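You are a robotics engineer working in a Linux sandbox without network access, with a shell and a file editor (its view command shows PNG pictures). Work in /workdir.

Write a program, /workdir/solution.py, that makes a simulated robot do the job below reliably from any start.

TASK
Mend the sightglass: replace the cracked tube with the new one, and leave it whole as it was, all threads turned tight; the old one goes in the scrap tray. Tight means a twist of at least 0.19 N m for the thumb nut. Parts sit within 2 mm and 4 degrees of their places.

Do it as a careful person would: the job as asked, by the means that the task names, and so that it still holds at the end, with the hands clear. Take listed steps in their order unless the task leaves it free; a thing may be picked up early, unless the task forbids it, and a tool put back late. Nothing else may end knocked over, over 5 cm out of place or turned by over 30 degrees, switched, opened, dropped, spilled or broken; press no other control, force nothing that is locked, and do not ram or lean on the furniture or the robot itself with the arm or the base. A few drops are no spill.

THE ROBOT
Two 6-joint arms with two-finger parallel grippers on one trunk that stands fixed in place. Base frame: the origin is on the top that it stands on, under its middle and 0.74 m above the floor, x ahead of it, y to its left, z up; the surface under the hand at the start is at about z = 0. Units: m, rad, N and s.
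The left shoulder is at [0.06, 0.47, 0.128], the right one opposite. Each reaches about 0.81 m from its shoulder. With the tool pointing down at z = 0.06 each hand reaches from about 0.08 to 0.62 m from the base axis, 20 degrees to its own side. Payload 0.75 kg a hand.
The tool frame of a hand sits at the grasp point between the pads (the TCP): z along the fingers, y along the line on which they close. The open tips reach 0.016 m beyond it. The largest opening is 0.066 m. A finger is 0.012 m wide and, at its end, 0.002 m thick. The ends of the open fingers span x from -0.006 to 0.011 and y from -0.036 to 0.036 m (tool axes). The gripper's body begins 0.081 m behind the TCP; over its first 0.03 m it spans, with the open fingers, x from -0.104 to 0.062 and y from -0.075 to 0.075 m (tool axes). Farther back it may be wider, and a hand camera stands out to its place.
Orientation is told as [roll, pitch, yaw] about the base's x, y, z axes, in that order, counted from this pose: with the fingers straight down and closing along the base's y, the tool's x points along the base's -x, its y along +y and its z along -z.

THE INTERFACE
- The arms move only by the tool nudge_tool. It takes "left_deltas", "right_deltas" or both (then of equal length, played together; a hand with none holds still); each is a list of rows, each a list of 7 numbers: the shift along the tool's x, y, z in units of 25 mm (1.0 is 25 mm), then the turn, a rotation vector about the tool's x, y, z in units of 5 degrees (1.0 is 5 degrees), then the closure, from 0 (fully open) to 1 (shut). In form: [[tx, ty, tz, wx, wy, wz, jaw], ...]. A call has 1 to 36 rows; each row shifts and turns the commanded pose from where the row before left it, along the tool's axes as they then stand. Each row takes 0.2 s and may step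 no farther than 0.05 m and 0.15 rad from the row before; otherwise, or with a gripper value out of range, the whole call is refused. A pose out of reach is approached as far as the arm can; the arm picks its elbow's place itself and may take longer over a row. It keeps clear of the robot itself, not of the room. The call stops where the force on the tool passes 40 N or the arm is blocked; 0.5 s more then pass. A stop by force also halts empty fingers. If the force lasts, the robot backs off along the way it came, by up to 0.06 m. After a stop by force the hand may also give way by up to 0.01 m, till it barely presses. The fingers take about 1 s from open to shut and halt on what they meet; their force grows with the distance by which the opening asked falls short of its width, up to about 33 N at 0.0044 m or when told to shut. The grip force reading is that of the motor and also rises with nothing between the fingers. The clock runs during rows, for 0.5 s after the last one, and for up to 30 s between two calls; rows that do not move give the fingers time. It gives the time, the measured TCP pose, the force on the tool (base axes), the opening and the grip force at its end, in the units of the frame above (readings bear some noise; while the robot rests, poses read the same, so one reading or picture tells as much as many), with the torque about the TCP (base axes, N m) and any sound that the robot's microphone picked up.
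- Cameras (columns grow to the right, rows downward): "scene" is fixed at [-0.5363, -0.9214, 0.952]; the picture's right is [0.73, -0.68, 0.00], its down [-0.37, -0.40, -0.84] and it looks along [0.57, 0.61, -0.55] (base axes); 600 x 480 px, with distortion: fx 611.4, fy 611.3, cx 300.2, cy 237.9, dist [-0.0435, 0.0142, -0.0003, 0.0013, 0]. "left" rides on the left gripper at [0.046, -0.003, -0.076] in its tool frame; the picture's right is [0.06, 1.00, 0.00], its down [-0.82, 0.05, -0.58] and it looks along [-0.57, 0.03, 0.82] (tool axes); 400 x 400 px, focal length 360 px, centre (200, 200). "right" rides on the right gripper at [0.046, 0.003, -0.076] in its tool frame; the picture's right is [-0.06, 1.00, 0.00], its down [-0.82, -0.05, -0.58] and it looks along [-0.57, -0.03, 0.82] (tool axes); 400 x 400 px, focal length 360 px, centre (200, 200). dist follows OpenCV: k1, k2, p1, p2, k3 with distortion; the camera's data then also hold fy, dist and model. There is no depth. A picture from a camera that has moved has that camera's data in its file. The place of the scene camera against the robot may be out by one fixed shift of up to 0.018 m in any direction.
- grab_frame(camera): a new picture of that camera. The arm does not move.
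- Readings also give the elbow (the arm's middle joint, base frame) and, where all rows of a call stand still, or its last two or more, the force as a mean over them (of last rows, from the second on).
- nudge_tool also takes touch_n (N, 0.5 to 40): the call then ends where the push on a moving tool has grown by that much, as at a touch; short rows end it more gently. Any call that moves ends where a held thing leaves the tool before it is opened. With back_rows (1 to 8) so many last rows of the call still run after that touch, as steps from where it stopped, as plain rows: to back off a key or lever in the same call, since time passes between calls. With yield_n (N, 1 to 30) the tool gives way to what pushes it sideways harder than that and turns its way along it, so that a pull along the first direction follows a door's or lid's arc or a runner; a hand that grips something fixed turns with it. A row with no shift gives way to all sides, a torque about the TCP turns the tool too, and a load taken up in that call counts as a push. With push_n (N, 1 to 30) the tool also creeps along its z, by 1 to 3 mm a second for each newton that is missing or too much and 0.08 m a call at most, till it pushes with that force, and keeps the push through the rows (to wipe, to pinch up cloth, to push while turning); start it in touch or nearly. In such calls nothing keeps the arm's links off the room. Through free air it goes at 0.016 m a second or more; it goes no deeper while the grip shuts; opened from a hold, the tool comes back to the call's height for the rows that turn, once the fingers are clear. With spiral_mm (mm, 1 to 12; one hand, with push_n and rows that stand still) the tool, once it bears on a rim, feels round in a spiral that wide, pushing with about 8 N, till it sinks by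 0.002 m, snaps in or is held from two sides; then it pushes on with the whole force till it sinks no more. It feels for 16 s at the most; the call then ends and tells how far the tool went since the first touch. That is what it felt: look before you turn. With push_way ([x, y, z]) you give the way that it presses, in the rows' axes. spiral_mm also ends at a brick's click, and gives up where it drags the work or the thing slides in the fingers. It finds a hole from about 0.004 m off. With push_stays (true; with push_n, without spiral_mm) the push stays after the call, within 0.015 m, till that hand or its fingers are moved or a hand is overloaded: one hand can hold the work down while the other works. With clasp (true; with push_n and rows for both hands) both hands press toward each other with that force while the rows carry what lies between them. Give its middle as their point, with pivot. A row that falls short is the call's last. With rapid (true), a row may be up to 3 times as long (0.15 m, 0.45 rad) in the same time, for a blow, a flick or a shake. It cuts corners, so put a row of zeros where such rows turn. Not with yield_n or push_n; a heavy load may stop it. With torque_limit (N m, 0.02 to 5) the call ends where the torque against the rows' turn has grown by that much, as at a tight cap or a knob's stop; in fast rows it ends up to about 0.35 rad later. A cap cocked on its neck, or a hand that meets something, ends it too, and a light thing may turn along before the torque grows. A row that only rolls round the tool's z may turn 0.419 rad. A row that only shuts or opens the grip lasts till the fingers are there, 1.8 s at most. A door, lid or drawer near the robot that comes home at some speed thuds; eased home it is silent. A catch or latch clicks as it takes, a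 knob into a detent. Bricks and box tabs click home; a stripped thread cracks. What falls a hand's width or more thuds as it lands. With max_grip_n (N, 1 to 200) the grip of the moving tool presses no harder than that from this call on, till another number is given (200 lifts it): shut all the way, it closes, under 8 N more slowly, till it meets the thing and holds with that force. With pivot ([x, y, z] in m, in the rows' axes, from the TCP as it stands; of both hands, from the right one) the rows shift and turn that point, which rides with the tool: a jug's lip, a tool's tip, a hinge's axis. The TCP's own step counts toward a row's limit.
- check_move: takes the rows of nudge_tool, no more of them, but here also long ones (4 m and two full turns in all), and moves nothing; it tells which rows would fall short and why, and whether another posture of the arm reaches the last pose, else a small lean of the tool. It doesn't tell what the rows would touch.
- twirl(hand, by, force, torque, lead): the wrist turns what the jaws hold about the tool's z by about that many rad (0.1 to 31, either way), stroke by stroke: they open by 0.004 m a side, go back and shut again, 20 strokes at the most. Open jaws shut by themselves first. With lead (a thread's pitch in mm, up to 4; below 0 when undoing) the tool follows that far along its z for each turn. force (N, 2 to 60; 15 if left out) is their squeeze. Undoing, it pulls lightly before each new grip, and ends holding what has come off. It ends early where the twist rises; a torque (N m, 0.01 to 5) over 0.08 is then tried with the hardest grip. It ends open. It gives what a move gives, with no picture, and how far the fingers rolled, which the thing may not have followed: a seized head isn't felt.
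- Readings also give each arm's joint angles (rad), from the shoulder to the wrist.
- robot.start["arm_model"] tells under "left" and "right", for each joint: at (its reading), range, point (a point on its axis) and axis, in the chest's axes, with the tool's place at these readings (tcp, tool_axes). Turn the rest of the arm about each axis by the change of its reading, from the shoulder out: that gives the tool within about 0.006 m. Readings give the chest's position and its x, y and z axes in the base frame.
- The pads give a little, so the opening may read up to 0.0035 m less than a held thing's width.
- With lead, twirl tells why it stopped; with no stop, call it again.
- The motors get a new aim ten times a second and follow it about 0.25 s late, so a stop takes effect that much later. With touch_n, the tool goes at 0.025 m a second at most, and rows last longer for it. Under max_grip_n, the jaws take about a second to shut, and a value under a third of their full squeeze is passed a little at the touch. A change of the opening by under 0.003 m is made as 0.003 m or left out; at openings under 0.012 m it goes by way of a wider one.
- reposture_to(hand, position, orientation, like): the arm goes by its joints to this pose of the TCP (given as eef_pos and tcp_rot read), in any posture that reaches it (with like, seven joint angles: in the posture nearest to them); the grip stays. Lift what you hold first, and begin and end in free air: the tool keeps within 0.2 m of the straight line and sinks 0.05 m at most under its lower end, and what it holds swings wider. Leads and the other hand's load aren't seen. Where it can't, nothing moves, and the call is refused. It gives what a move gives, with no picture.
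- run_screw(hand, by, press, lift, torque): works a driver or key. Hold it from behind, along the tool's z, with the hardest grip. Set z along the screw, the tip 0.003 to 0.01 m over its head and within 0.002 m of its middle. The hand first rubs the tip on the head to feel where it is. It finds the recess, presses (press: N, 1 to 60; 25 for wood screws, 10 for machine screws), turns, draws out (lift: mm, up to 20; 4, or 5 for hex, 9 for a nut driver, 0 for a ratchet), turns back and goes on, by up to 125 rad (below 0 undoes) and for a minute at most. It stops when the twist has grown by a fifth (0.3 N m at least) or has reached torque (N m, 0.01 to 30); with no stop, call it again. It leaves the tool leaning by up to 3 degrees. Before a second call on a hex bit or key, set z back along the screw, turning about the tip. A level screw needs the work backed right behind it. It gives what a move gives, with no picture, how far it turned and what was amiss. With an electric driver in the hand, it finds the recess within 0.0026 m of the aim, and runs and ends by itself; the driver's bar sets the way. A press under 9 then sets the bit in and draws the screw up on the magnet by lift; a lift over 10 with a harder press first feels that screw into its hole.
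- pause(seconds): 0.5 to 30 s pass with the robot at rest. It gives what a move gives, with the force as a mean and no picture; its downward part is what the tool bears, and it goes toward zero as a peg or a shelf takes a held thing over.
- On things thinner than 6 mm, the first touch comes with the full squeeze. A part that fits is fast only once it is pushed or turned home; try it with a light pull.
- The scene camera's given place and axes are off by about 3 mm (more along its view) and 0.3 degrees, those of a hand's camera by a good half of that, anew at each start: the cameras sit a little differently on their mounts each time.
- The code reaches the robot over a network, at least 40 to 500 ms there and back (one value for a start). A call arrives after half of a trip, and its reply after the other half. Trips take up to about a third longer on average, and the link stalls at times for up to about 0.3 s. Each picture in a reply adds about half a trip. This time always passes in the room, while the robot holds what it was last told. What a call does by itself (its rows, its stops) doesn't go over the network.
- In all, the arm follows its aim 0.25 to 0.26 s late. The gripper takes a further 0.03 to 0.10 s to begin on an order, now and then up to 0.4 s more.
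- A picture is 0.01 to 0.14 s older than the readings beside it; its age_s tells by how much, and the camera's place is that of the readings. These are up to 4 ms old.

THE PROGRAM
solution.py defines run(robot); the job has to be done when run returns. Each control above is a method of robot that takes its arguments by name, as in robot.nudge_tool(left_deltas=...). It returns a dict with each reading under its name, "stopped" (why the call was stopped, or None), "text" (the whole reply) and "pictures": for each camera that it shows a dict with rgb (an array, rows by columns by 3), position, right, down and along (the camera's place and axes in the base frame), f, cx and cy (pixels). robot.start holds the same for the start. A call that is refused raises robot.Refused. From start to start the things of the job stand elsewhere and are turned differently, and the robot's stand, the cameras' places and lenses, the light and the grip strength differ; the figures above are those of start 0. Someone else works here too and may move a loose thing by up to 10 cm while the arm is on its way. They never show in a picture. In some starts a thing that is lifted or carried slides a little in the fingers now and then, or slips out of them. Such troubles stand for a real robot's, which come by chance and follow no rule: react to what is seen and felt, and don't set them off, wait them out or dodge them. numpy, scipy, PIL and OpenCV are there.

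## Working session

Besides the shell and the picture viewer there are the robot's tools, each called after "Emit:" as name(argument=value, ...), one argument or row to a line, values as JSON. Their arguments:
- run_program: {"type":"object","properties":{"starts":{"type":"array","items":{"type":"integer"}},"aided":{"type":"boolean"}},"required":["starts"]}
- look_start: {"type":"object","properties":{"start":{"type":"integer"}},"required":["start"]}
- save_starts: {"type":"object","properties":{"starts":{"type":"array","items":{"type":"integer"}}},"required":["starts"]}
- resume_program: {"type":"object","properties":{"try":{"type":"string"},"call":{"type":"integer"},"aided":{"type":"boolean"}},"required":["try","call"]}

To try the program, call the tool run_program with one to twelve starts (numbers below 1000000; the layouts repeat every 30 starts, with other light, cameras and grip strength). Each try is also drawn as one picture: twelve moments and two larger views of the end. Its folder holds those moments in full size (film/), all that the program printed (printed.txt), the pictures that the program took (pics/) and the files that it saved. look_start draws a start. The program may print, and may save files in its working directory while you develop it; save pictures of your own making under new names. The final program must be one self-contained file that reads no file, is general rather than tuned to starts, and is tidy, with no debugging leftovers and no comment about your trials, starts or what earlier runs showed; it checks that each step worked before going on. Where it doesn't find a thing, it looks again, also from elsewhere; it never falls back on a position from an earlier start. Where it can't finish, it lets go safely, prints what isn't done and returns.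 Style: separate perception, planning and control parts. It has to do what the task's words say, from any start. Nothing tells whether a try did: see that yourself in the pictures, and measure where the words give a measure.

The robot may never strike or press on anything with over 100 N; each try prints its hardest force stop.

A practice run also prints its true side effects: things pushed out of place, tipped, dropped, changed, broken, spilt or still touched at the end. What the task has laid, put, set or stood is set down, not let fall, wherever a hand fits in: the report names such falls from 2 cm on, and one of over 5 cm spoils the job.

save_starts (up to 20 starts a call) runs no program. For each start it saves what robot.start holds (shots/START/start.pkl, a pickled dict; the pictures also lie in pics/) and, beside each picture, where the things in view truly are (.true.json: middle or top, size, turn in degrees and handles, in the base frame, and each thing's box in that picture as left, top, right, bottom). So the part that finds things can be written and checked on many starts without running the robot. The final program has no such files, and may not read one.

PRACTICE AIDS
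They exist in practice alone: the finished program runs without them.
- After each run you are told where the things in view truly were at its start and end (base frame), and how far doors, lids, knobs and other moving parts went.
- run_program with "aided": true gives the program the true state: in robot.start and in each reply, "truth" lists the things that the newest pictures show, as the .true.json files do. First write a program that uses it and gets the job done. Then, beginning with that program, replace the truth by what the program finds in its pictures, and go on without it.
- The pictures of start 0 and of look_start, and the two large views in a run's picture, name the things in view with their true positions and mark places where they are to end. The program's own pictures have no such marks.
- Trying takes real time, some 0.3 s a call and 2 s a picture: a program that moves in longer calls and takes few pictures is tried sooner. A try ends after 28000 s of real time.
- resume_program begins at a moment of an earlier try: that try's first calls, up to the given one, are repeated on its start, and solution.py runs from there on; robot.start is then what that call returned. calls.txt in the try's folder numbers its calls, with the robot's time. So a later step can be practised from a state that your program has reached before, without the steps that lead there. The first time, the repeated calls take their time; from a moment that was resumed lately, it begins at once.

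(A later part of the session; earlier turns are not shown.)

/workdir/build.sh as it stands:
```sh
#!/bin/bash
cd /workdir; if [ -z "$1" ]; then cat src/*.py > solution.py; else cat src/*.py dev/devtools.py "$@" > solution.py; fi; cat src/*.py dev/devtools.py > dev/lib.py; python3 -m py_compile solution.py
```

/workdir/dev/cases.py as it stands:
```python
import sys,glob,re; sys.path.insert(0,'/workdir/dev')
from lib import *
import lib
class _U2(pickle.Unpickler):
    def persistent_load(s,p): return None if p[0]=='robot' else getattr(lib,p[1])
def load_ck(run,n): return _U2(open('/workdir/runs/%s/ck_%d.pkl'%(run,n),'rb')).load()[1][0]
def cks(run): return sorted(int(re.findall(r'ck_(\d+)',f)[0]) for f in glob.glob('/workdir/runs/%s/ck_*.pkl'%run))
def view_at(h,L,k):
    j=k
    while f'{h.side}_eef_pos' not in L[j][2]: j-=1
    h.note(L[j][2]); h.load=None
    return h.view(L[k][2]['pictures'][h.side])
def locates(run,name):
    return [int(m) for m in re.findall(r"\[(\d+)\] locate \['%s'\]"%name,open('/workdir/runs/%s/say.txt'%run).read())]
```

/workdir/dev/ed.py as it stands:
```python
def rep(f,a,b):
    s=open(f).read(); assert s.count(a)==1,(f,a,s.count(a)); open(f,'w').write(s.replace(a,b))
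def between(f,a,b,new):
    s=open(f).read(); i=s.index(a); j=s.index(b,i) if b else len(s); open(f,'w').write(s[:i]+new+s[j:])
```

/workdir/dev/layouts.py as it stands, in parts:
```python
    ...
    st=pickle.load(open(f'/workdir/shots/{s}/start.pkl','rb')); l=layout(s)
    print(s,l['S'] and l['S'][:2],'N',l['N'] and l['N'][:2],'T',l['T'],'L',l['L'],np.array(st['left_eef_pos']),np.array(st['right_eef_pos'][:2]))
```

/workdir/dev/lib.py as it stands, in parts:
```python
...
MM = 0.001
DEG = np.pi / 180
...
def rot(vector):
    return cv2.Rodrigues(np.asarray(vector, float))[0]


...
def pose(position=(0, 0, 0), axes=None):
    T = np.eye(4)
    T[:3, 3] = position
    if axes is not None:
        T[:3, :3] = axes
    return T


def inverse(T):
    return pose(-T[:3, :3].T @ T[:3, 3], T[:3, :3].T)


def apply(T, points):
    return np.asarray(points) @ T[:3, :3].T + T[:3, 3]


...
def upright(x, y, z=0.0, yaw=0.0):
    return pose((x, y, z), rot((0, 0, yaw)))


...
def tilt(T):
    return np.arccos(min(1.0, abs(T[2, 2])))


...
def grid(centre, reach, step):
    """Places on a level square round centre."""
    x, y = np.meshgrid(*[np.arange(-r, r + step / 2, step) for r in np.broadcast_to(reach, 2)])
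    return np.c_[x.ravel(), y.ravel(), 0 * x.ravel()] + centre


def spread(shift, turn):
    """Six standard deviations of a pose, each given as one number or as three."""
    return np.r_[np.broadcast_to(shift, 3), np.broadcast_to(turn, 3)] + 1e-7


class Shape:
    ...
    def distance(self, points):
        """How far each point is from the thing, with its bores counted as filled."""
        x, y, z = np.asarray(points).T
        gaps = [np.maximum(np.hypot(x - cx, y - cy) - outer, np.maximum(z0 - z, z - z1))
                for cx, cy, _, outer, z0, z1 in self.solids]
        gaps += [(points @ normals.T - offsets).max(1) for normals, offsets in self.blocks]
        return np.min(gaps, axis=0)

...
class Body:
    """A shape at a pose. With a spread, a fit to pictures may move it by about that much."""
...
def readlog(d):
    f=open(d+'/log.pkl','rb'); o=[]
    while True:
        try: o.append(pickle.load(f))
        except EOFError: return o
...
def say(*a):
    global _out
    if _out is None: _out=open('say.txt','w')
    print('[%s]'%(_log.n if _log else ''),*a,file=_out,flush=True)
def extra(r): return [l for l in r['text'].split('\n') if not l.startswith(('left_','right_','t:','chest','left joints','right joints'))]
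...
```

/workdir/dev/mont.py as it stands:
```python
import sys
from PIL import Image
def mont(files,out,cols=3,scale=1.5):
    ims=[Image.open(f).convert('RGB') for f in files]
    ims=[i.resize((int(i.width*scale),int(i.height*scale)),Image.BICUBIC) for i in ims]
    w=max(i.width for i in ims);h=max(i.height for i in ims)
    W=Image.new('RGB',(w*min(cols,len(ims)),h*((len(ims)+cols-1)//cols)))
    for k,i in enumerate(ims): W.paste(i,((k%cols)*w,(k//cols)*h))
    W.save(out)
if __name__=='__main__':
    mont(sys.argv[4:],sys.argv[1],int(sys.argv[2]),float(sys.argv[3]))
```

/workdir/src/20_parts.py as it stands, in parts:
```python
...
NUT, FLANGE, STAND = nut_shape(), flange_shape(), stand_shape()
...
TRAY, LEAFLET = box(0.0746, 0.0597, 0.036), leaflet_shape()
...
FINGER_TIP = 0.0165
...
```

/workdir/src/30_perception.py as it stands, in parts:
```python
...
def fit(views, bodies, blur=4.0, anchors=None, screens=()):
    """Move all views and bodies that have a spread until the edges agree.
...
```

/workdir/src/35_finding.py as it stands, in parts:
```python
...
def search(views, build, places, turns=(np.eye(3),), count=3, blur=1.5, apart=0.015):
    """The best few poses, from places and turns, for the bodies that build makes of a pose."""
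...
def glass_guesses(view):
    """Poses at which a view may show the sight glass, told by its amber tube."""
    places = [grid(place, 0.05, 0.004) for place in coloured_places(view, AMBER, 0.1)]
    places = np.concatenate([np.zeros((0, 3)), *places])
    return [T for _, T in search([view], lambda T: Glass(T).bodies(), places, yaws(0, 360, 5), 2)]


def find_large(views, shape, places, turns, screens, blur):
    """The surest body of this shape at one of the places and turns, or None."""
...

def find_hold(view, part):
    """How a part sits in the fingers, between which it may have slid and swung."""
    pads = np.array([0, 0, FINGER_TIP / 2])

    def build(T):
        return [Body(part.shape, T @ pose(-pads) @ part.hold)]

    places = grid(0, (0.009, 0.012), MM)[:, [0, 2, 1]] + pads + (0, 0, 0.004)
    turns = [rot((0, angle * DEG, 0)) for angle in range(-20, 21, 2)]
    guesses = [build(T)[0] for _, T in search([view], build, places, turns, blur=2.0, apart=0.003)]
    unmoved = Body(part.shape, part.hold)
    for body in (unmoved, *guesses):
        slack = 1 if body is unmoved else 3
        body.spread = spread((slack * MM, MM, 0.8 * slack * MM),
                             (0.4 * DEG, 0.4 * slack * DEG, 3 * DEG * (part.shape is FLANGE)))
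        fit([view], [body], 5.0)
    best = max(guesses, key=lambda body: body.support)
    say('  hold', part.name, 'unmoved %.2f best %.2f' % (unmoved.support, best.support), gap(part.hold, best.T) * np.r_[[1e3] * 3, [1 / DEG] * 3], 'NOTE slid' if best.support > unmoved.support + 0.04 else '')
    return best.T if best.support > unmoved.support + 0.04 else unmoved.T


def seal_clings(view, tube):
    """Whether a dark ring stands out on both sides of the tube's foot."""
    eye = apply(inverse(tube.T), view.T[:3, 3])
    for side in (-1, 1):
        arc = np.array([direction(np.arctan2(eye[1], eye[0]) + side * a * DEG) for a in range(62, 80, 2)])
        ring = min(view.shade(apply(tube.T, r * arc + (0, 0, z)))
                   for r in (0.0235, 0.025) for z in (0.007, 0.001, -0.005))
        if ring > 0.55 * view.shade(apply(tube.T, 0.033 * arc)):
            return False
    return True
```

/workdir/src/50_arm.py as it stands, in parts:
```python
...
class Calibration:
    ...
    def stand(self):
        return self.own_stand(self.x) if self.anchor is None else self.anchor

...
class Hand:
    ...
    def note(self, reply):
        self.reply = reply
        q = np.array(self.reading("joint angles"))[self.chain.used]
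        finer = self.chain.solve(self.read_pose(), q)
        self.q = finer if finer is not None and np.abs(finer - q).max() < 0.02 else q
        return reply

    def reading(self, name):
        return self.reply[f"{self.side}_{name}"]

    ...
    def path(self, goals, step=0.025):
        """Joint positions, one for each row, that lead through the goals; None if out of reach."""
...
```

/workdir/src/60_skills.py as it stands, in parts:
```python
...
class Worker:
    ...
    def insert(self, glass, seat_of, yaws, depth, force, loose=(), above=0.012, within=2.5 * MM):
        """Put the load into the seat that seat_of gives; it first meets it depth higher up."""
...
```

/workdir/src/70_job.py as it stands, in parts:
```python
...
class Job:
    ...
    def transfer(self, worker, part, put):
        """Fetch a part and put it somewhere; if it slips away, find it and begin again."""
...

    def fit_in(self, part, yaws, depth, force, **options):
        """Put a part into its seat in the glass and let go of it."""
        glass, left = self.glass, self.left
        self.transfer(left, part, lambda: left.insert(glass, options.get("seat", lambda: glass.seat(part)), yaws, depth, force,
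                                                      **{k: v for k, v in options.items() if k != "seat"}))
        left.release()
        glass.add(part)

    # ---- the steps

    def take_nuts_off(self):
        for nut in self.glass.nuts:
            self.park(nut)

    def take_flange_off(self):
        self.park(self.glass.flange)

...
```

```bash
cd /workdir; awk -F'[][]' '$2>=55 && $2<=82' runs/045_start105/say.txt | cut -c1-230; ls runs/045_start105/fits | awk -F_ '$1>=60 && $1<=72' | tr '\n' ' '; echo; awk -F'[][]' '$2>=198 && $2<=222' runs/045_start106/say.txt | cut -c1-230
```

```text
[63] draw_out  True t144 p [215.14 108.74 202.65] yaw97  w24.6 Fz-6 Tz-0.05 
[63] unscrew ['thumb nut']  t144 p [215.14 108.74 202.65] yaw97  w24.6 Fz-6 Tz-0.05 TRUE [0.214, 0.11] foot 0.165 tilt 1
[67]   fit find_hold b:0.50/62 body[ 1.15 -0.86  0.52  0.02  0.06  0.  ]
[67]   fit find_hold b:0.75/53 body[ 0.52 -0.94 -1.36 -0.13 -0.44 -0.  ]
[67]   fit find_hold b:0.73/64 body[-0.02 -0.68 -0.84  0.03 -0.78  0.  ]
[67]   fit find_hold b:0.57/53 body[-0.53 -0.95  1.5  -0.13 -0.57 -0.  ]
[67]   hold thumb nut unmoved 0.50 best 0.75 [ -6.66  -0.94  -3.02  -0.13 -20.44   0.02] NOTE slid
[73] descend  True t160 p [ 44.11 243.71  66.88] yaw45 miss [-0.13 -0.95 -0.04 -0.04  0.2   0.47] w24.6 Fz2 Tz-0.03 TRUE [0.034, 0.237] foot 0.022 tilt 21
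[77] descend  False t167 p [ 44.54 241.59  42.85] yaw45 miss [ 0.3  -3.07  2.94 -1.07  0.11  0.1 ] w24.6 Fz22 Tz-0.13 TRUE [0.034, 0.234] foot -0.002 tilt 22
[80] release   t171 p [ 44.24 242.72  74.92] yaw45  w35.5 Fz-6 Tz0.09 
[80] set_down  True t171 p [ 44.24 242.72  74.92] yaw45  w35.5 Fz-6 Tz0.09 
0067_028.jpg 0067_029.jpg 0067_030.jpg 0067_031.jpg 
[204] draw_out  True t421 p [146.39 -26.91 199.92] yaw82  w24.5 Fz-2 Tz0.05 
[204] unscrew ['thumb nut']  t421 p [146.39 -26.91 199.92] yaw82  w24.5 Fz-2 Tz0.05 TRUE [0.149, -0.028] foot 0.163 tilt 1
[208]   fit find_hold b:0.70/61 body[ 0.31 -1.17 -0.22 -0.23  0.21  0.  ]
[208]   fit find_hold b:0.67/55 body[ 1.12 -1.28 -2.63 -0.13 -0.78  0.  ]
[208]   fit find_hold b:0.74/54 body[ 0.14 -1.34  0.13 -0.13 -0.93  0.  ]
[208]   fit find_hold b:0.72/62 body[-0.28 -1.01 -0.26 -0.35 -1.1   0.  ]
[208]   hold thumb nut unmoved 0.70 best 0.74 [ -6.52  -1.34  -7.43  -0.13 -20.93   0.02] NOTE slid
[212] descend  True t433 p [190.24 204.3   60.42] yaw90 miss [ 0.3  -0.4  -0.83 -0.15 -0.14  0.06] w24.5 Fz2 Tz0.03 TRUE [0.189, 0.198] foot 0.021 tilt 21
[216] descend  False t440 p [190.88 203.33  36.74] yaw90 miss [ 0.94 -1.36  2.49 -0.38 -0.23  0.49] w24.5 Fz18 Tz-0.08 TRUE [0.189, 0.196] foot -0.003 tilt 21
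[219] release   t444 p [189.52 207.41  67.45] yaw90  w35.5 Fz-7 Tz0.08 
[219] set_down  True t444 p [189.52 207.41  67.45] yaw90  w35.5 Fz-7 Tz0.08 
[219] CHECKPOINT 219 take_nuts_off
[219] ===== take_flange_off
```

```bash
cd /workdir; python3 dev/mont.py /tmp/m.jpg 4 0.9 runs/045_start105/fits/0067_028.jpg runs/045_start105/fits/0067_029.jpg runs/045_start106/fits/0208_*.jpg; python3 - <<'E'
import sys; sys.path.insert(0,'dev')
from cases import *
for run,ks in (('045_start105',range(62,75)),('045_start106',range(204,213))):
    L=readlog('runs/'+run)
    for k in ks:
        n,a,r=L[k]
        t=[(x['centre'],x['tilt']) for x in r.get('truth',[]) if 'nut' in x['name']]
        print(k,n,r.get('left_tcp_rot'),t if n=='grab_frame' else '')
E
```

```text
62 nudge_tool [-0.007, -0.038, 1.655] 
63 nudge_tool [-0.009, -0.038, 1.655] 
64 check_move None 
65 check_move None 
66 nudge_tool [0.011, -0.037, 0.74] 
67 grab_frame None [([0.038, 0.237, 0.07], 0), ([0.148, 0.148, 0.164], 0), ([0.148, 0.072, 0.164], 0)]
68 nudge_tool [-0.012, 0.335, 0.733] 
69 nudge_tool [-0.005, 0.332, 0.731] 
70 nudge_tool [0.003, 0.328, 0.735] 
71 nudge_tool [0.003, 0.328, 0.735] 
72 nudge_tool [-0.005, 0.337, 0.728] 
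73 nudge_tool [0.002, 0.335, 0.742] 
74 nudge_tool [0.002, 0.331, 0.735] 
204 nudge_tool [0.014, -0.016, 1.45] 
205 check_move None 
206 check_move None 
207 nudge_tool [0.01, -0.004, 1.585] 
208 grab_frame None [([0.118, 0.228, 0.018], 0), ([0.049, 0.198, 0.018], 0), ([0.189, 0.2, 0.084], 1)]
209 nudge_tool [0.024, 0.361, 1.588] 
210 nudge_tool [0.031, 0.354, 1.587] 
211 nudge_tool [0.03, 0.344, 1.593] 
212 nudge_tool [0.022, 0.356, 1.59] 
```

View /tmp/m.jpg

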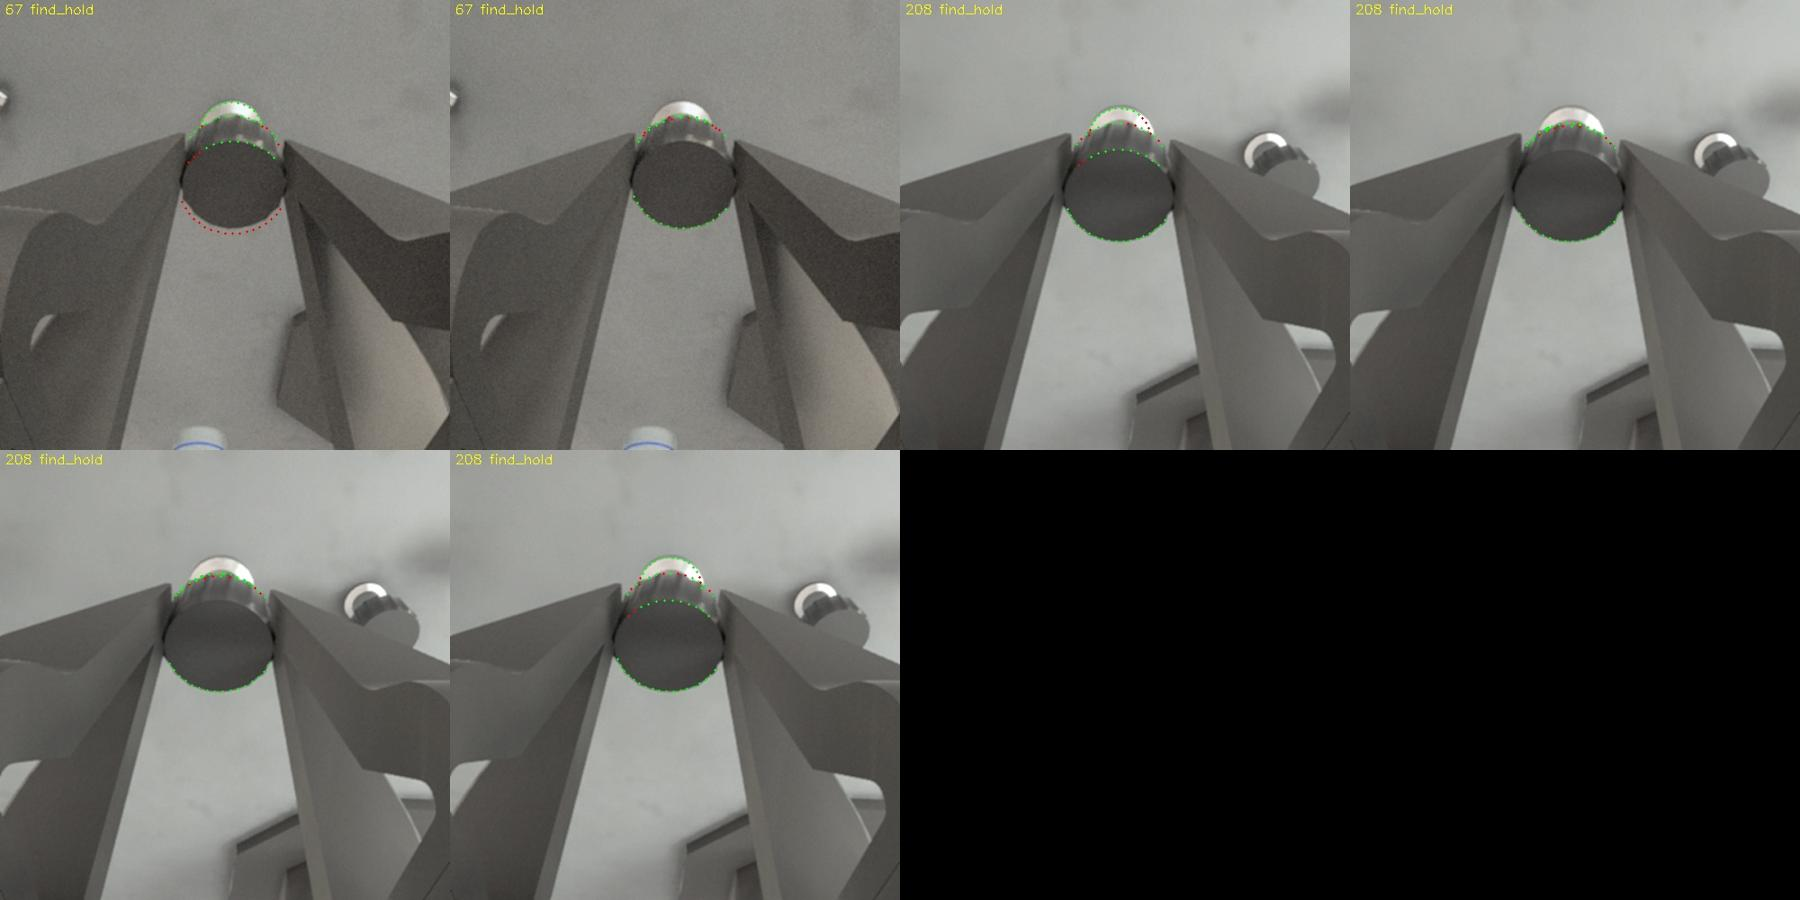

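```bash
cd /workdir; cat > dev/holds.py <<'E'
import sys; sys.path.insert(0,'/workdir/dev')
from cases import *
for d in sorted(glob.glob('runs/0[34]*')):
    try: S=open(d+'/say.txt').read()
    except: continue
    H=re.findall(r"\[(\d+)\]   hold (.*?) unmoved (.*)",S)
    if not H: continue
    H=[h for h in H if 'slid' in h[2]]
    if not H: continue
    L=readlog(d); off=0
    for k,name,rest in H:
        k=int(k)
        if k>=len(L): print(d,k,name,rest,'resumed'); continue
        r=L[k][2]; j=k
        while 'left_eef_pos' not in L[j][2]: j-=1
        nm=name.replace('upper ','rubber ')
        T=[t for t in r.get('truth',[]) if t['name']==nm]
        side=list(r.get('pictures',{'left':0}))[0]
        p=np.array(L[j][2][side+'_eef_pos'])
        t=min(T,key=lambda t:np.linalg.norm(t['centre']-p)) if T else None
        print(d[5:],k,name,rest[:70],t and t['tilt'])
E
python3 dev/holds.py
```

```text
045_start105 67 thumb nut 0.50 best 0.75 [ -6.66  -0.94  -3.02  -0.13 -20.44   0.02] NOTE slid 0
045_start105 315 cracked tube 0.78 best 0.83 [-0.1   0.07 -1.32 -0.21 -1.33  0.  ] NOTE slid 2
045_start106 208 thumb nut 0.70 best 0.74 [ -6.52  -1.34  -7.43  -0.13 -20.93   0.02] NOTE slid 1
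045_start106 343 cracked tube 0.76 best 0.82 [-0.    0.11 -1.07 -0.2  -1.13  0.  ] NOTE slid 1
045_start107 315 cracked tube 0.80 best 0.84 [ 0.1   0.04 -1.06 -0.13 -0.97  0.  ] NOTE slid 1
045_start108 297 cracked tube 0.78 best 0.84 [-0.17  0.09 -1.12 -0.13 -1.22  0.  ] NOTE slid 1
```

```bash
cd /workdir; grep -a "hold \|NOTE slid" runs/0[34]*/say.txt | grep -av "^runs/045" | cut -c1-170 | head -40; ls runs | tail -40 | tr '\n' ' '; du -sh runs; df -h /workdir | tail -1
```

```text
runs/033_start2/say.txt:[288]   fit see_hold b:0.81/123 body[-1.47  0.08 -0.29  0.1  -0.63 -0.  ]
runs/033_start2/say.txt:[288]   fit see_hold b:0.81/123 body[-1.31  0.06 -0.25  0.1  -0.46  0.  ]
runs/034_start2/say.txt:[235]   fit see_hold b:0.84/126 body[ 0.13  0.72 -0.05 -0.44  1.35 -0.  ]
runs/034_start2/say.txt:[235]   fit see_hold b:0.83/124 body[-0.04  0.61 -0.94 -0.39  0.21 -0.  ]
runs/034_start2/say.txt:[260]   fit see_hold b:0.84/125 body[-2.13  0.53  0.86 -0.44 -0.93  0.  ]
runs/034_start2/say.txt:[260]   fit see_hold b:0.80/124 body[-0.57 -0.38  0.31  0.21  0.04  0.  ]
runs/034_start2/say.txt:[278]   fit see_hold b:0.84/125 body[ 0.15 -0.03 -0.03  0.03  0.11  0.  ]
runs/034_start2/say.txt:[278]   fit see_hold b:0.84/125 body[ 0.05 -0.   -0.02  0.01  0.03  0.  ]
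runs/034_start2/say.txt:[300]   fit see_hold b:0.79/125 body[-3.08 -0.63 -0.88  0.53 -3.32 -0.  ]
runs/034_start2/say.txt:[300]   fit see_hold b:0.75/122 body[-1.29  0.1  -0.64 -0.18 -1.81 -0.  ]
runs/034_start2/say.txt:[310]   fit see_hold b:0.81/126 body[-0.78  0.17  0.09 -0.   -0.61 -0.  ]
runs/034_start2/say.txt:[310]   fit see_hold b:0.81/125 body[-0.59  0.24  0.12 -0.21 -0.36 -0.  ]
runs/035_start2/say.txt:[235]   fit see_hold b:0.83/123 body[-0.27  0.16  0.29  0.08  1.04 -0.  ]
runs/035_start2/say.txt:[235]   fit see_hold b:0.81/123 body[-0.95  0.19 -0.49 -0.1  -0.4  -0.  ]
runs/035_start2/say.txt:[257]   fit see_hold b:0.84/123 body[ 0.62 -0.    0.77  0.17  1.39 -0.  ]
runs/035_start2/say.txt:[257]   fit see_hold b:0.82/122 body[ 0.34 -0.05 -0.1   0.04  0.21 -0.  ]
runs/035_start2/say.txt:[282]   fit see_hold b:0.82/125 body[-0.16  0.23  0.98  0.03  0.91 -0.  ]
runs/035_start2/say.txt:[282]   fit see_hold b:0.82/122 body[-0.18  0.16  0.04 -0.11 -0.1   0.  ]
runs/035_start2/say.txt:[302]   fit see_hold b:0.84/125 body[-0.24  0.08  0.81  0.02  0.73 -0.  ]
runs/035_start2/say.txt:[302]   fit see_hold b:0.83/122 body[-0.28  0.04 -0.08 -0.09 -0.27 -0.  ]
runs/035_start2/say.txt:[322]   fit see_hold b:0.84/123 body[ 1.5   0.05  0.75  0.12  2.18 -0.  ]
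runs/035_start2/say.txt:[322]   fit see_hold b:0.84/122 body[ 0.69  0.07 -0.09 -0.02  0.56  0.  ]
runs/035_start2/say.txt:[344]   fit see_hold b:0.83/123 body[-0.02 -0.09  1.04  0.24  1.03  0.  ]
runs/035_start2/say.txt:[344]   fit see_hold b:0.83/122 body[-0.25 -0.12  0.12  0.08 -0.13 -0.  ]
runs/038_start2/say.txt:[244]   fit see_hold b:0.79/125 body[-2.86  0.43  0.2  -0.07 -1.44 -0.  ]
runs/038_start2/say.txt:[244]   fit see_hold b:0.79/125 body[-2.59  0.47  0.32 -0.14 -1.1   0.  ]
runs/038_start2/say.txt:[247]   fit see_hold b:0.84/124 body[-0.41  0.23 -0.78 -0.32 -1.24 -0.  ]
runs/038_start2/say.txt:[247]   fit see_hold b:0.81/125 body[-0.22  0.18  0.07 -0.15 -0.24 -0.  ]
runs/038_start2/say.txt:[280]   fit see_hold b:0.72/328 body[-0.32  0.08 -0.6   0.17 -0.39 -0.  ]
runs/038_start2/say.txt:[280]   fit see_hold b:0.72/328 body[-0.3   0.09 -0.56  0.15 -0.35  0.  ]
runs/038_start2/say.txt:[293]   fit see_hold b:0.74/329 body[-0.45 -0.02 -0.14  0.   -0.45  0.  ]
runs/038_start2/say.txt:[293]   fit see_hold b:0.74/329 body[-0.42 -0.02 -0.13 -0.   -0.41  0.  ]
runs/038_start2/say.txt:[302]   fit see_hold b:0.74/329 body[-0.4  -0.11  0.04  0.14 -0.33  0.  ]
runs/038_start2/say.txt:[302]   fit see_hold b:0.74/329 body[-0.37 -0.1   0.04  0.12 -0.3   0.  ]
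runs/038_start2/say.txt:[310]   fit see_hold b:0.74/329 body[-0.09 -0.01 -0.02  0.01 -0.09  0.  ]
runs/038_start2/say.txt:[310]   fit see_hold b:0.74/329 body[-0.08 -0.01 -0.02  0.01 -0.08  0.  ]
runs/038_start2/say.txt:[343]   fit see_hold b:0.77/147 body[ 0.28  0.31 -0.93  1.46 -0.5   0.  ]
runs/038_start2/say.txt:[343]   fit see_hold b:0.76/147 body[ 0.33  0.39 -0.84  0.54 -0.18 -0.  ]
runs/038_start2/say.txt:[372]   fit see_hold b:0.71/265 body[-0.26  0.13 -0.13  0.04  0.18  0.2 ]
runs/038_start2/say.txt:[372]   fit see_hold b:0.70/265 body[-0.27  0.13 -0.12  0.03  0.16  0.2 ]
025_start9 026_start3 027_start2 028_start2 029_start2 030_start2 031_start2 032_start2 033_start2 034_start2 035_start2 036_start2 037_start2 038_start2 039_start2 040_start101 040_start102 040_start103 040_start104 040_start105 040_start106 040_start107 040_start108 041_start103 041_start105 041_start106 041_start107 041_start108 041_start109 041_start110 041_start111 041_start112 041_start113 042_start111 043_start103 044_start110 045_start105 045_start106 045_start107 045_start108 2.3G	runs
/dev/vda        252G  3.8G   78G   5% /
```

```bash
cd /workdir; cat > dev/slides.py <<'E'
import sys; sys.path.insert(0,'/workdir/dev')
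from cases import *
W={'thumb nut':.0245,'top flange':.0483,'new tube':.0427,'cracked tube':.0427,'rubber seal':.007}
for d in sorted(sum([glob.glob('runs/'+p) for p in sys.argv[1:]],[])):
    run=d[5:]; c=cks(run)
    if len(c)<2: continue
    job=load_ck(run,c[1]); L=readlog(d); h=job.left.hand
    tf=[t for t in L[0][2]['truth'] if t['name']=='top flange']
    if not tf: continue
    S=job.glass.stand.T; Strue=upright(*tf[0]['centre'][:2],0,0)
    F=S@inverse(Strue)
    cur=None; out=[]
    for k,(n,a,r) in enumerate(L):
        if n!='nudge_tool' or 'left_deltas' not in a or 'left_eef_pos' not in r: continue
        h.note(r); T=h.T; best=None
        if h.reading('grasp_force')>5:
            for t in r.get('truth',[]):
                if t['name'] in W and abs(h.opening-W[t['name']])<.003:
                    p=apply(inverse(T)@F,t['centre'])
                    if np.hypot(*p[:2])<(.03 if 'seal' in t['name'] else .014) and -0.01<p[2]<.06 and (best is None or abs(p[2]-.02)<abs(best[1][2]-.02)): best=(t,p)
        if best and (cur is None or cur[0]!=best[0]['name']): cur=[best[0]['name'],k,[]]; out.append(cur)
        if not best: cur=None; continue
        cur[2].append(np.r_[k,best[1]*1e3,best[0]['tilt'],tilt(T)/DEG])
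    s=[]
    for name,k,v in out:
        v=np.array(v)
        if len(v)<4: continue
        dz=np.diff(v[:,3]); j=dz.argmax()
        if dz[j]>2.2 or abs(v[:,4]-v[:,5]).max()>4: s.append('%s@%d dz%.1f tot%.1f dx%.1f tiltdiff%.0f'%(name[:9],v[j+1,0],dz[j],v[-1,3]-v[0,3],v[j+1,1]-v[j,1],abs(v[:,4]-v[:,5]).max()))
    print(run,len(out),' | '.join(s))
E
python3 dev/slides.py '04[015]*'
```

```text
040_start101 60 thumb nut@91 dz2.4 tot2.1 dx-0.7 tiltdiff1 | rubber se@201 dz0.7 tot-1.6 dx0.8 tiltdiff179 | rubber se@330 dz1.0 tot1.3 dx-4.2 tiltdiff180 | top flang@363 dz2.8 tot2.7 dx0.0 tiltdiff1
040_start102 60 rubber se@196 dz0.8 tot-0.2 dx0.5 tiltdiff179 | rubber se@320 dz0.9 tot0.2 dx-0.6 tiltdiff180 | thumb nut@483 dz2.9 tot3.3 dx-1.2 tiltdiff1
040_start103 25 rubber se@222 dz0.6 tot-1.6 dx-0.7 tiltdiff179
040_start104 60 rubber se@227 dz0.6 tot-3.4 dx0.0 tiltdiff180 | rubber se@329 dz2.4 tot2.3 dx-1.4 tiltdiff180 | top flang@362 dz3.1 tot2.9 dx0.9 tiltdiff1
040_start105 25 thumb nut@150 dz2.3 tot2.9 dx4.4 tiltdiff1 | rubber se@214 dz0.8 tot0.6 dx0.7 tiltdiff179
040_start107 25 rubber se@232 dz0.7 tot0.1 dx-0.0 tiltdiff179
040_start108 23 rubber se@194 dz1.0 tot-0.9 dx0.0 tiltdiff179
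041_start103 60 rubber se@224 dz0.8 tot-1.3 dx0.4 tiltdiff179 | rubber se@372 dz2.3 tot0.8 dx3.3 tiltdiff179
041_start105 25 top flang@196 dz2.4 tot-1.5 dx0.5 tiltdiff1 | rubber se@241 dz0.3 tot-2.8 dx0.6 tiltdiff179
041_start106 24 rubber se@266 dz0.6 tot-1.0 dx0.6 tiltdiff179
041_start107 24 rubber se@261 dz0.9 tot0.1 dx-0.0 tiltdiff179
041_start108 57 rubber se@216 dz0.8 tot-0.4 dx-0.1 tiltdiff179 | rubber se@375 dz1.0 tot-1.3 dx1.2 tiltdiff180
041_start109 57 thumb nut@69 dz2.2 tot4.1 dx-1.3 tiltdiff1 | rubber se@226 dz0.8 tot0.8 dx0.8 tiltdiff179 | rubber se@348 dz0.6 tot-0.8 dx-0.3 tiltdiff179
041_start110 60 rubber se@215 dz0.9 tot-1.4 dx-0.6 tiltdiff179 | rubber se@404 dz0.9 tot0.5 dx-0.5 tiltdiff179
041_start111 60 rubber se@247 dz1.1 tot1.3 dx-0.0 tiltdiff179 | cracked t@435 dz1.4 tot0.7 dx0.5 tiltdiff4 | rubber se@511 dz0.8 tot-2.1 dx-0.1 tiltdiff178
041_start112 60 rubber se@226 dz0.6 tot-0.6 dx0.3 tiltdiff179 | rubber se@339 dz0.5 tot0.6 dx0.4 tiltdiff179 | thumb nut@509 dz2.9 tot2.5 dx1.0 tiltdiff0
041_start113 60 rubber se@238 dz0.6 tot0.4 dx-0.5 tiltdiff179 | rubber se@406 dz2.2 tot0.9 dx0.9 tiltdiff179 | thumb nut@500 dz2.6 tot2.4 dx3.1 tiltdiff1
045_start105 27 thumb nut@66 dz4.7 tot6.3 dx5.0 tiltdiff1 | rubber se@273 dz0.8 tot-2.6 dx-0.3 tiltdiff179 | rubber se@387 dz2.8 tot3.1 dx2.1 tiltdiff180 | top flang@427 dz2.8 tot2.8 dx-0.5 tiltdiff3
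045_start106 43 rubber se@296 dz0.8 tot0.3 dx0.1 tiltdiff179 | rubber se@411 dz1.5 tot0.4 dx-0.4 tiltdiff180
045_start107 66 rubber se@263 dz1.0 tot-1.0 dx1.3 tiltdiff177 | rubber se@380 dz0.8 tot-0.2 dx0.5 tiltdiff180
045_start108 60 rubber se@249 dz0.8 tot-0.5 dx-0.4 tiltdiff179 | rubber se@389 dz0.8 tot-0.7 dx0.1 tiltdiff178
```

```bash
cd /workdir; grep -a -B8 -A8 "ruled out" runs/045_start105/say.txt | grep -av "fit " | cut -c1-230; python3 - <<'E'
import sys; sys.path.insert(0,'dev')
from cases import *
L=readlog('runs/045_start105')
for k in range(314,330):
    n,a,r=L[k]; print(k,n,[x[:200] for x in extra(r) if x.strip()][:3] if 'text' in r else r)
E
```

```text
[299] press  True t579 p [177.64 109.8  136.58] yaw0 miss [-1.4  -0.14  5.77 -0.47  0.04 -0.02] w42.9 Fz18 Tz0.01 TRUE [0.173, 0.11] foot 0.061 tilt 5
[304] press  True t586 p [181.29 109.68 137.28] yaw0 miss [-1.8  -0.29  5.86 -0.57 -0.17 -0.14] w42.9 Fz19 Tz0.04 TRUE [0.175, 0.11] foot 0.06 tilt 7
[309] draw_out  True t592 p [180.66 109.84 151.83] yaw0  w42.9 Fz-6 Tz0.03 TRUE [0.175, 0.111] foot 0.075 tilt 7
[311]   hold cracked tube unmoved 0.82 best 0.82 [-3.24  0.3   0.59 -0.   -1.51  0.  ] 
[311] NOTE ruled out [ 0.15 -0.07]
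[315]   hold cracked tube unmoved 0.78 best 0.83 [-0.1   0.07 -1.32 -0.21 -1.33  0.  ] NOTE slid
[320] descend  True t612 p [ 91.56 -30.2  104.4 ] yaw-15 miss [ 1.28  0.11 -1.03  0.18  0.13 -0.24] w42.9 Fz-3 Tz-0.05 TRUE [0.091, -0.03] foot 0.031 tilt 0
[325] descend  True t620 p [ 90.21 -30.18  79.01] yaw-15 miss [-0.07  0.12  0.57 -0.09  0.03 -0.11] w42.9 Fz-4 Tz0.03 TRUE [0.089, -0.03] foot 0.006 tilt 0
[330] press  True t627 p [ 89.93 -30.15  72.81] yaw-15 miss [-0.35  0.15 11.37 -0.13  0.1  -0.15] w42.9 Fz12 Tz0.00 TRUE [0.089, -0.03] foot 0.0 tilt 0
314 nudge_tool []
315 grab_frame ['taken']
316 nudge_tool []
317 nudge_tool []
318 nudge_tool []
319 nudge_tool []
320 nudge_tool []
321 nudge_tool []
322 nudge_tool []
323 nudge_tool []
324 nudge_tool []
325 nudge_tool []
326 nudge_tool []
327 nudge_tool []
328 nudge_tool []
329 nudge_tool []
```

```bash
cd /workdir; python3 - <<'E'
import sys,re; sys.path.insert(0,'dev')
from ed import *
import glob
for f in glob.glob('src/*.py'):
    L=open(f).read().split('\n'); L2=[l for l in L if not l.strip().startswith('say(')]
    if len(L2)!=len(L): print(f,len(L)-len(L2)); open(f,'w').write('\n'.join(L2))
f='src/35_finding.py'
rep(f,'''    places = np.concatenate([np.zeros((0, 3)), *places])
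    return find_large(views, TRAY''','''    places = np.concatenate([np.zeros((0, 3)), *places])
    for screen in screens:
        if not isinstance(screen, Part):
            places = places[screen.shape.distance(apply(inverse(screen.T), places)) > 0.045]
    return find_large(views, TRAY''')
between(f,'def find_hold','def seal_clings','''def find_hold(view, part):
    """How a part sits in the fingers, between which it may have slid."""
    pads = np.array([0, 0, FINGER_TIP / 2])

    def build(T):
        return [Body(part.shape, T @ pose(-pads) @ part.hold)]

    places = grid(0, (0.006, 0.012), MM)[:, [0, 2, 1]] + pads + (0, 0, 0.004)
    turns = [rot((0, angle * DEG, 0)) for angle in range(-4, 5, 2)]
    guesses = [build(T)[0] for _, T in search([view], build, places, turns, blur=2.0, apart=0.003)]
    unmoved = Body(part.shape, part.hold)
    for body in (unmoved, *guesses):
        slack = 1 if body is unmoved else 3
        body.spread = spread((slack * MM, MM, 0.8 * slack * MM),
                             (0.4 * DEG, 0.4 * slack * DEG, 3 * DEG * (part.shape is FLANGE)))
        fit([view], [body], 5.0)
    best = max(guesses, key=lambda body: body.support)
    return best.T if best.support > unmoved.support + 0.04 else unmoved.T


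''')
f='src/70_job.py'
between(f,'    def fit_in','    # ---- the steps','''    def fit_in(self, part, yaws, seating, seat=None):
        """Fetch a part and put it into its seat in the glass; gives the tool's pose for that."""
        return self.transfer(self.left, part,
                             lambda: self.left.insert(self.glass, part, yaws))

''')
E
grep -n "insert(" src/*.py; cat build.sh
```

```text
src/35_finding.py 2
src/60_skills.py 4
src/70_job.py 3
src/60_skills.py:232:            self.insert(glass, lambda: glass.seat(tube), yaws, 0.012, 10, above=0.03)
src/60_skills.py:272:    def insert(self, glass, seat_of, yaws, depth, force, loose=(), above=0.012, within=2.5 * MM):
src/70_job.py:143:                             lambda: self.left.insert(self.glass, part, yaws))
src/70_job.py:178:            goal = self.transfer(left, nut, lambda: left.insert(glass, lambda: glass.seat(nut), ANY_YAW, 0.008, 9, within=4 * MM))
#!/bin/bash
cd /workdir; if [ -z "$1" ]; then cat src/*.py > solution.py; else cat src/*.py dev/devtools.py "$@" > solution.py; fi; cat src/*.py dev/devtools.py > dev/lib.py; python3 -m py_compile solution.py
```

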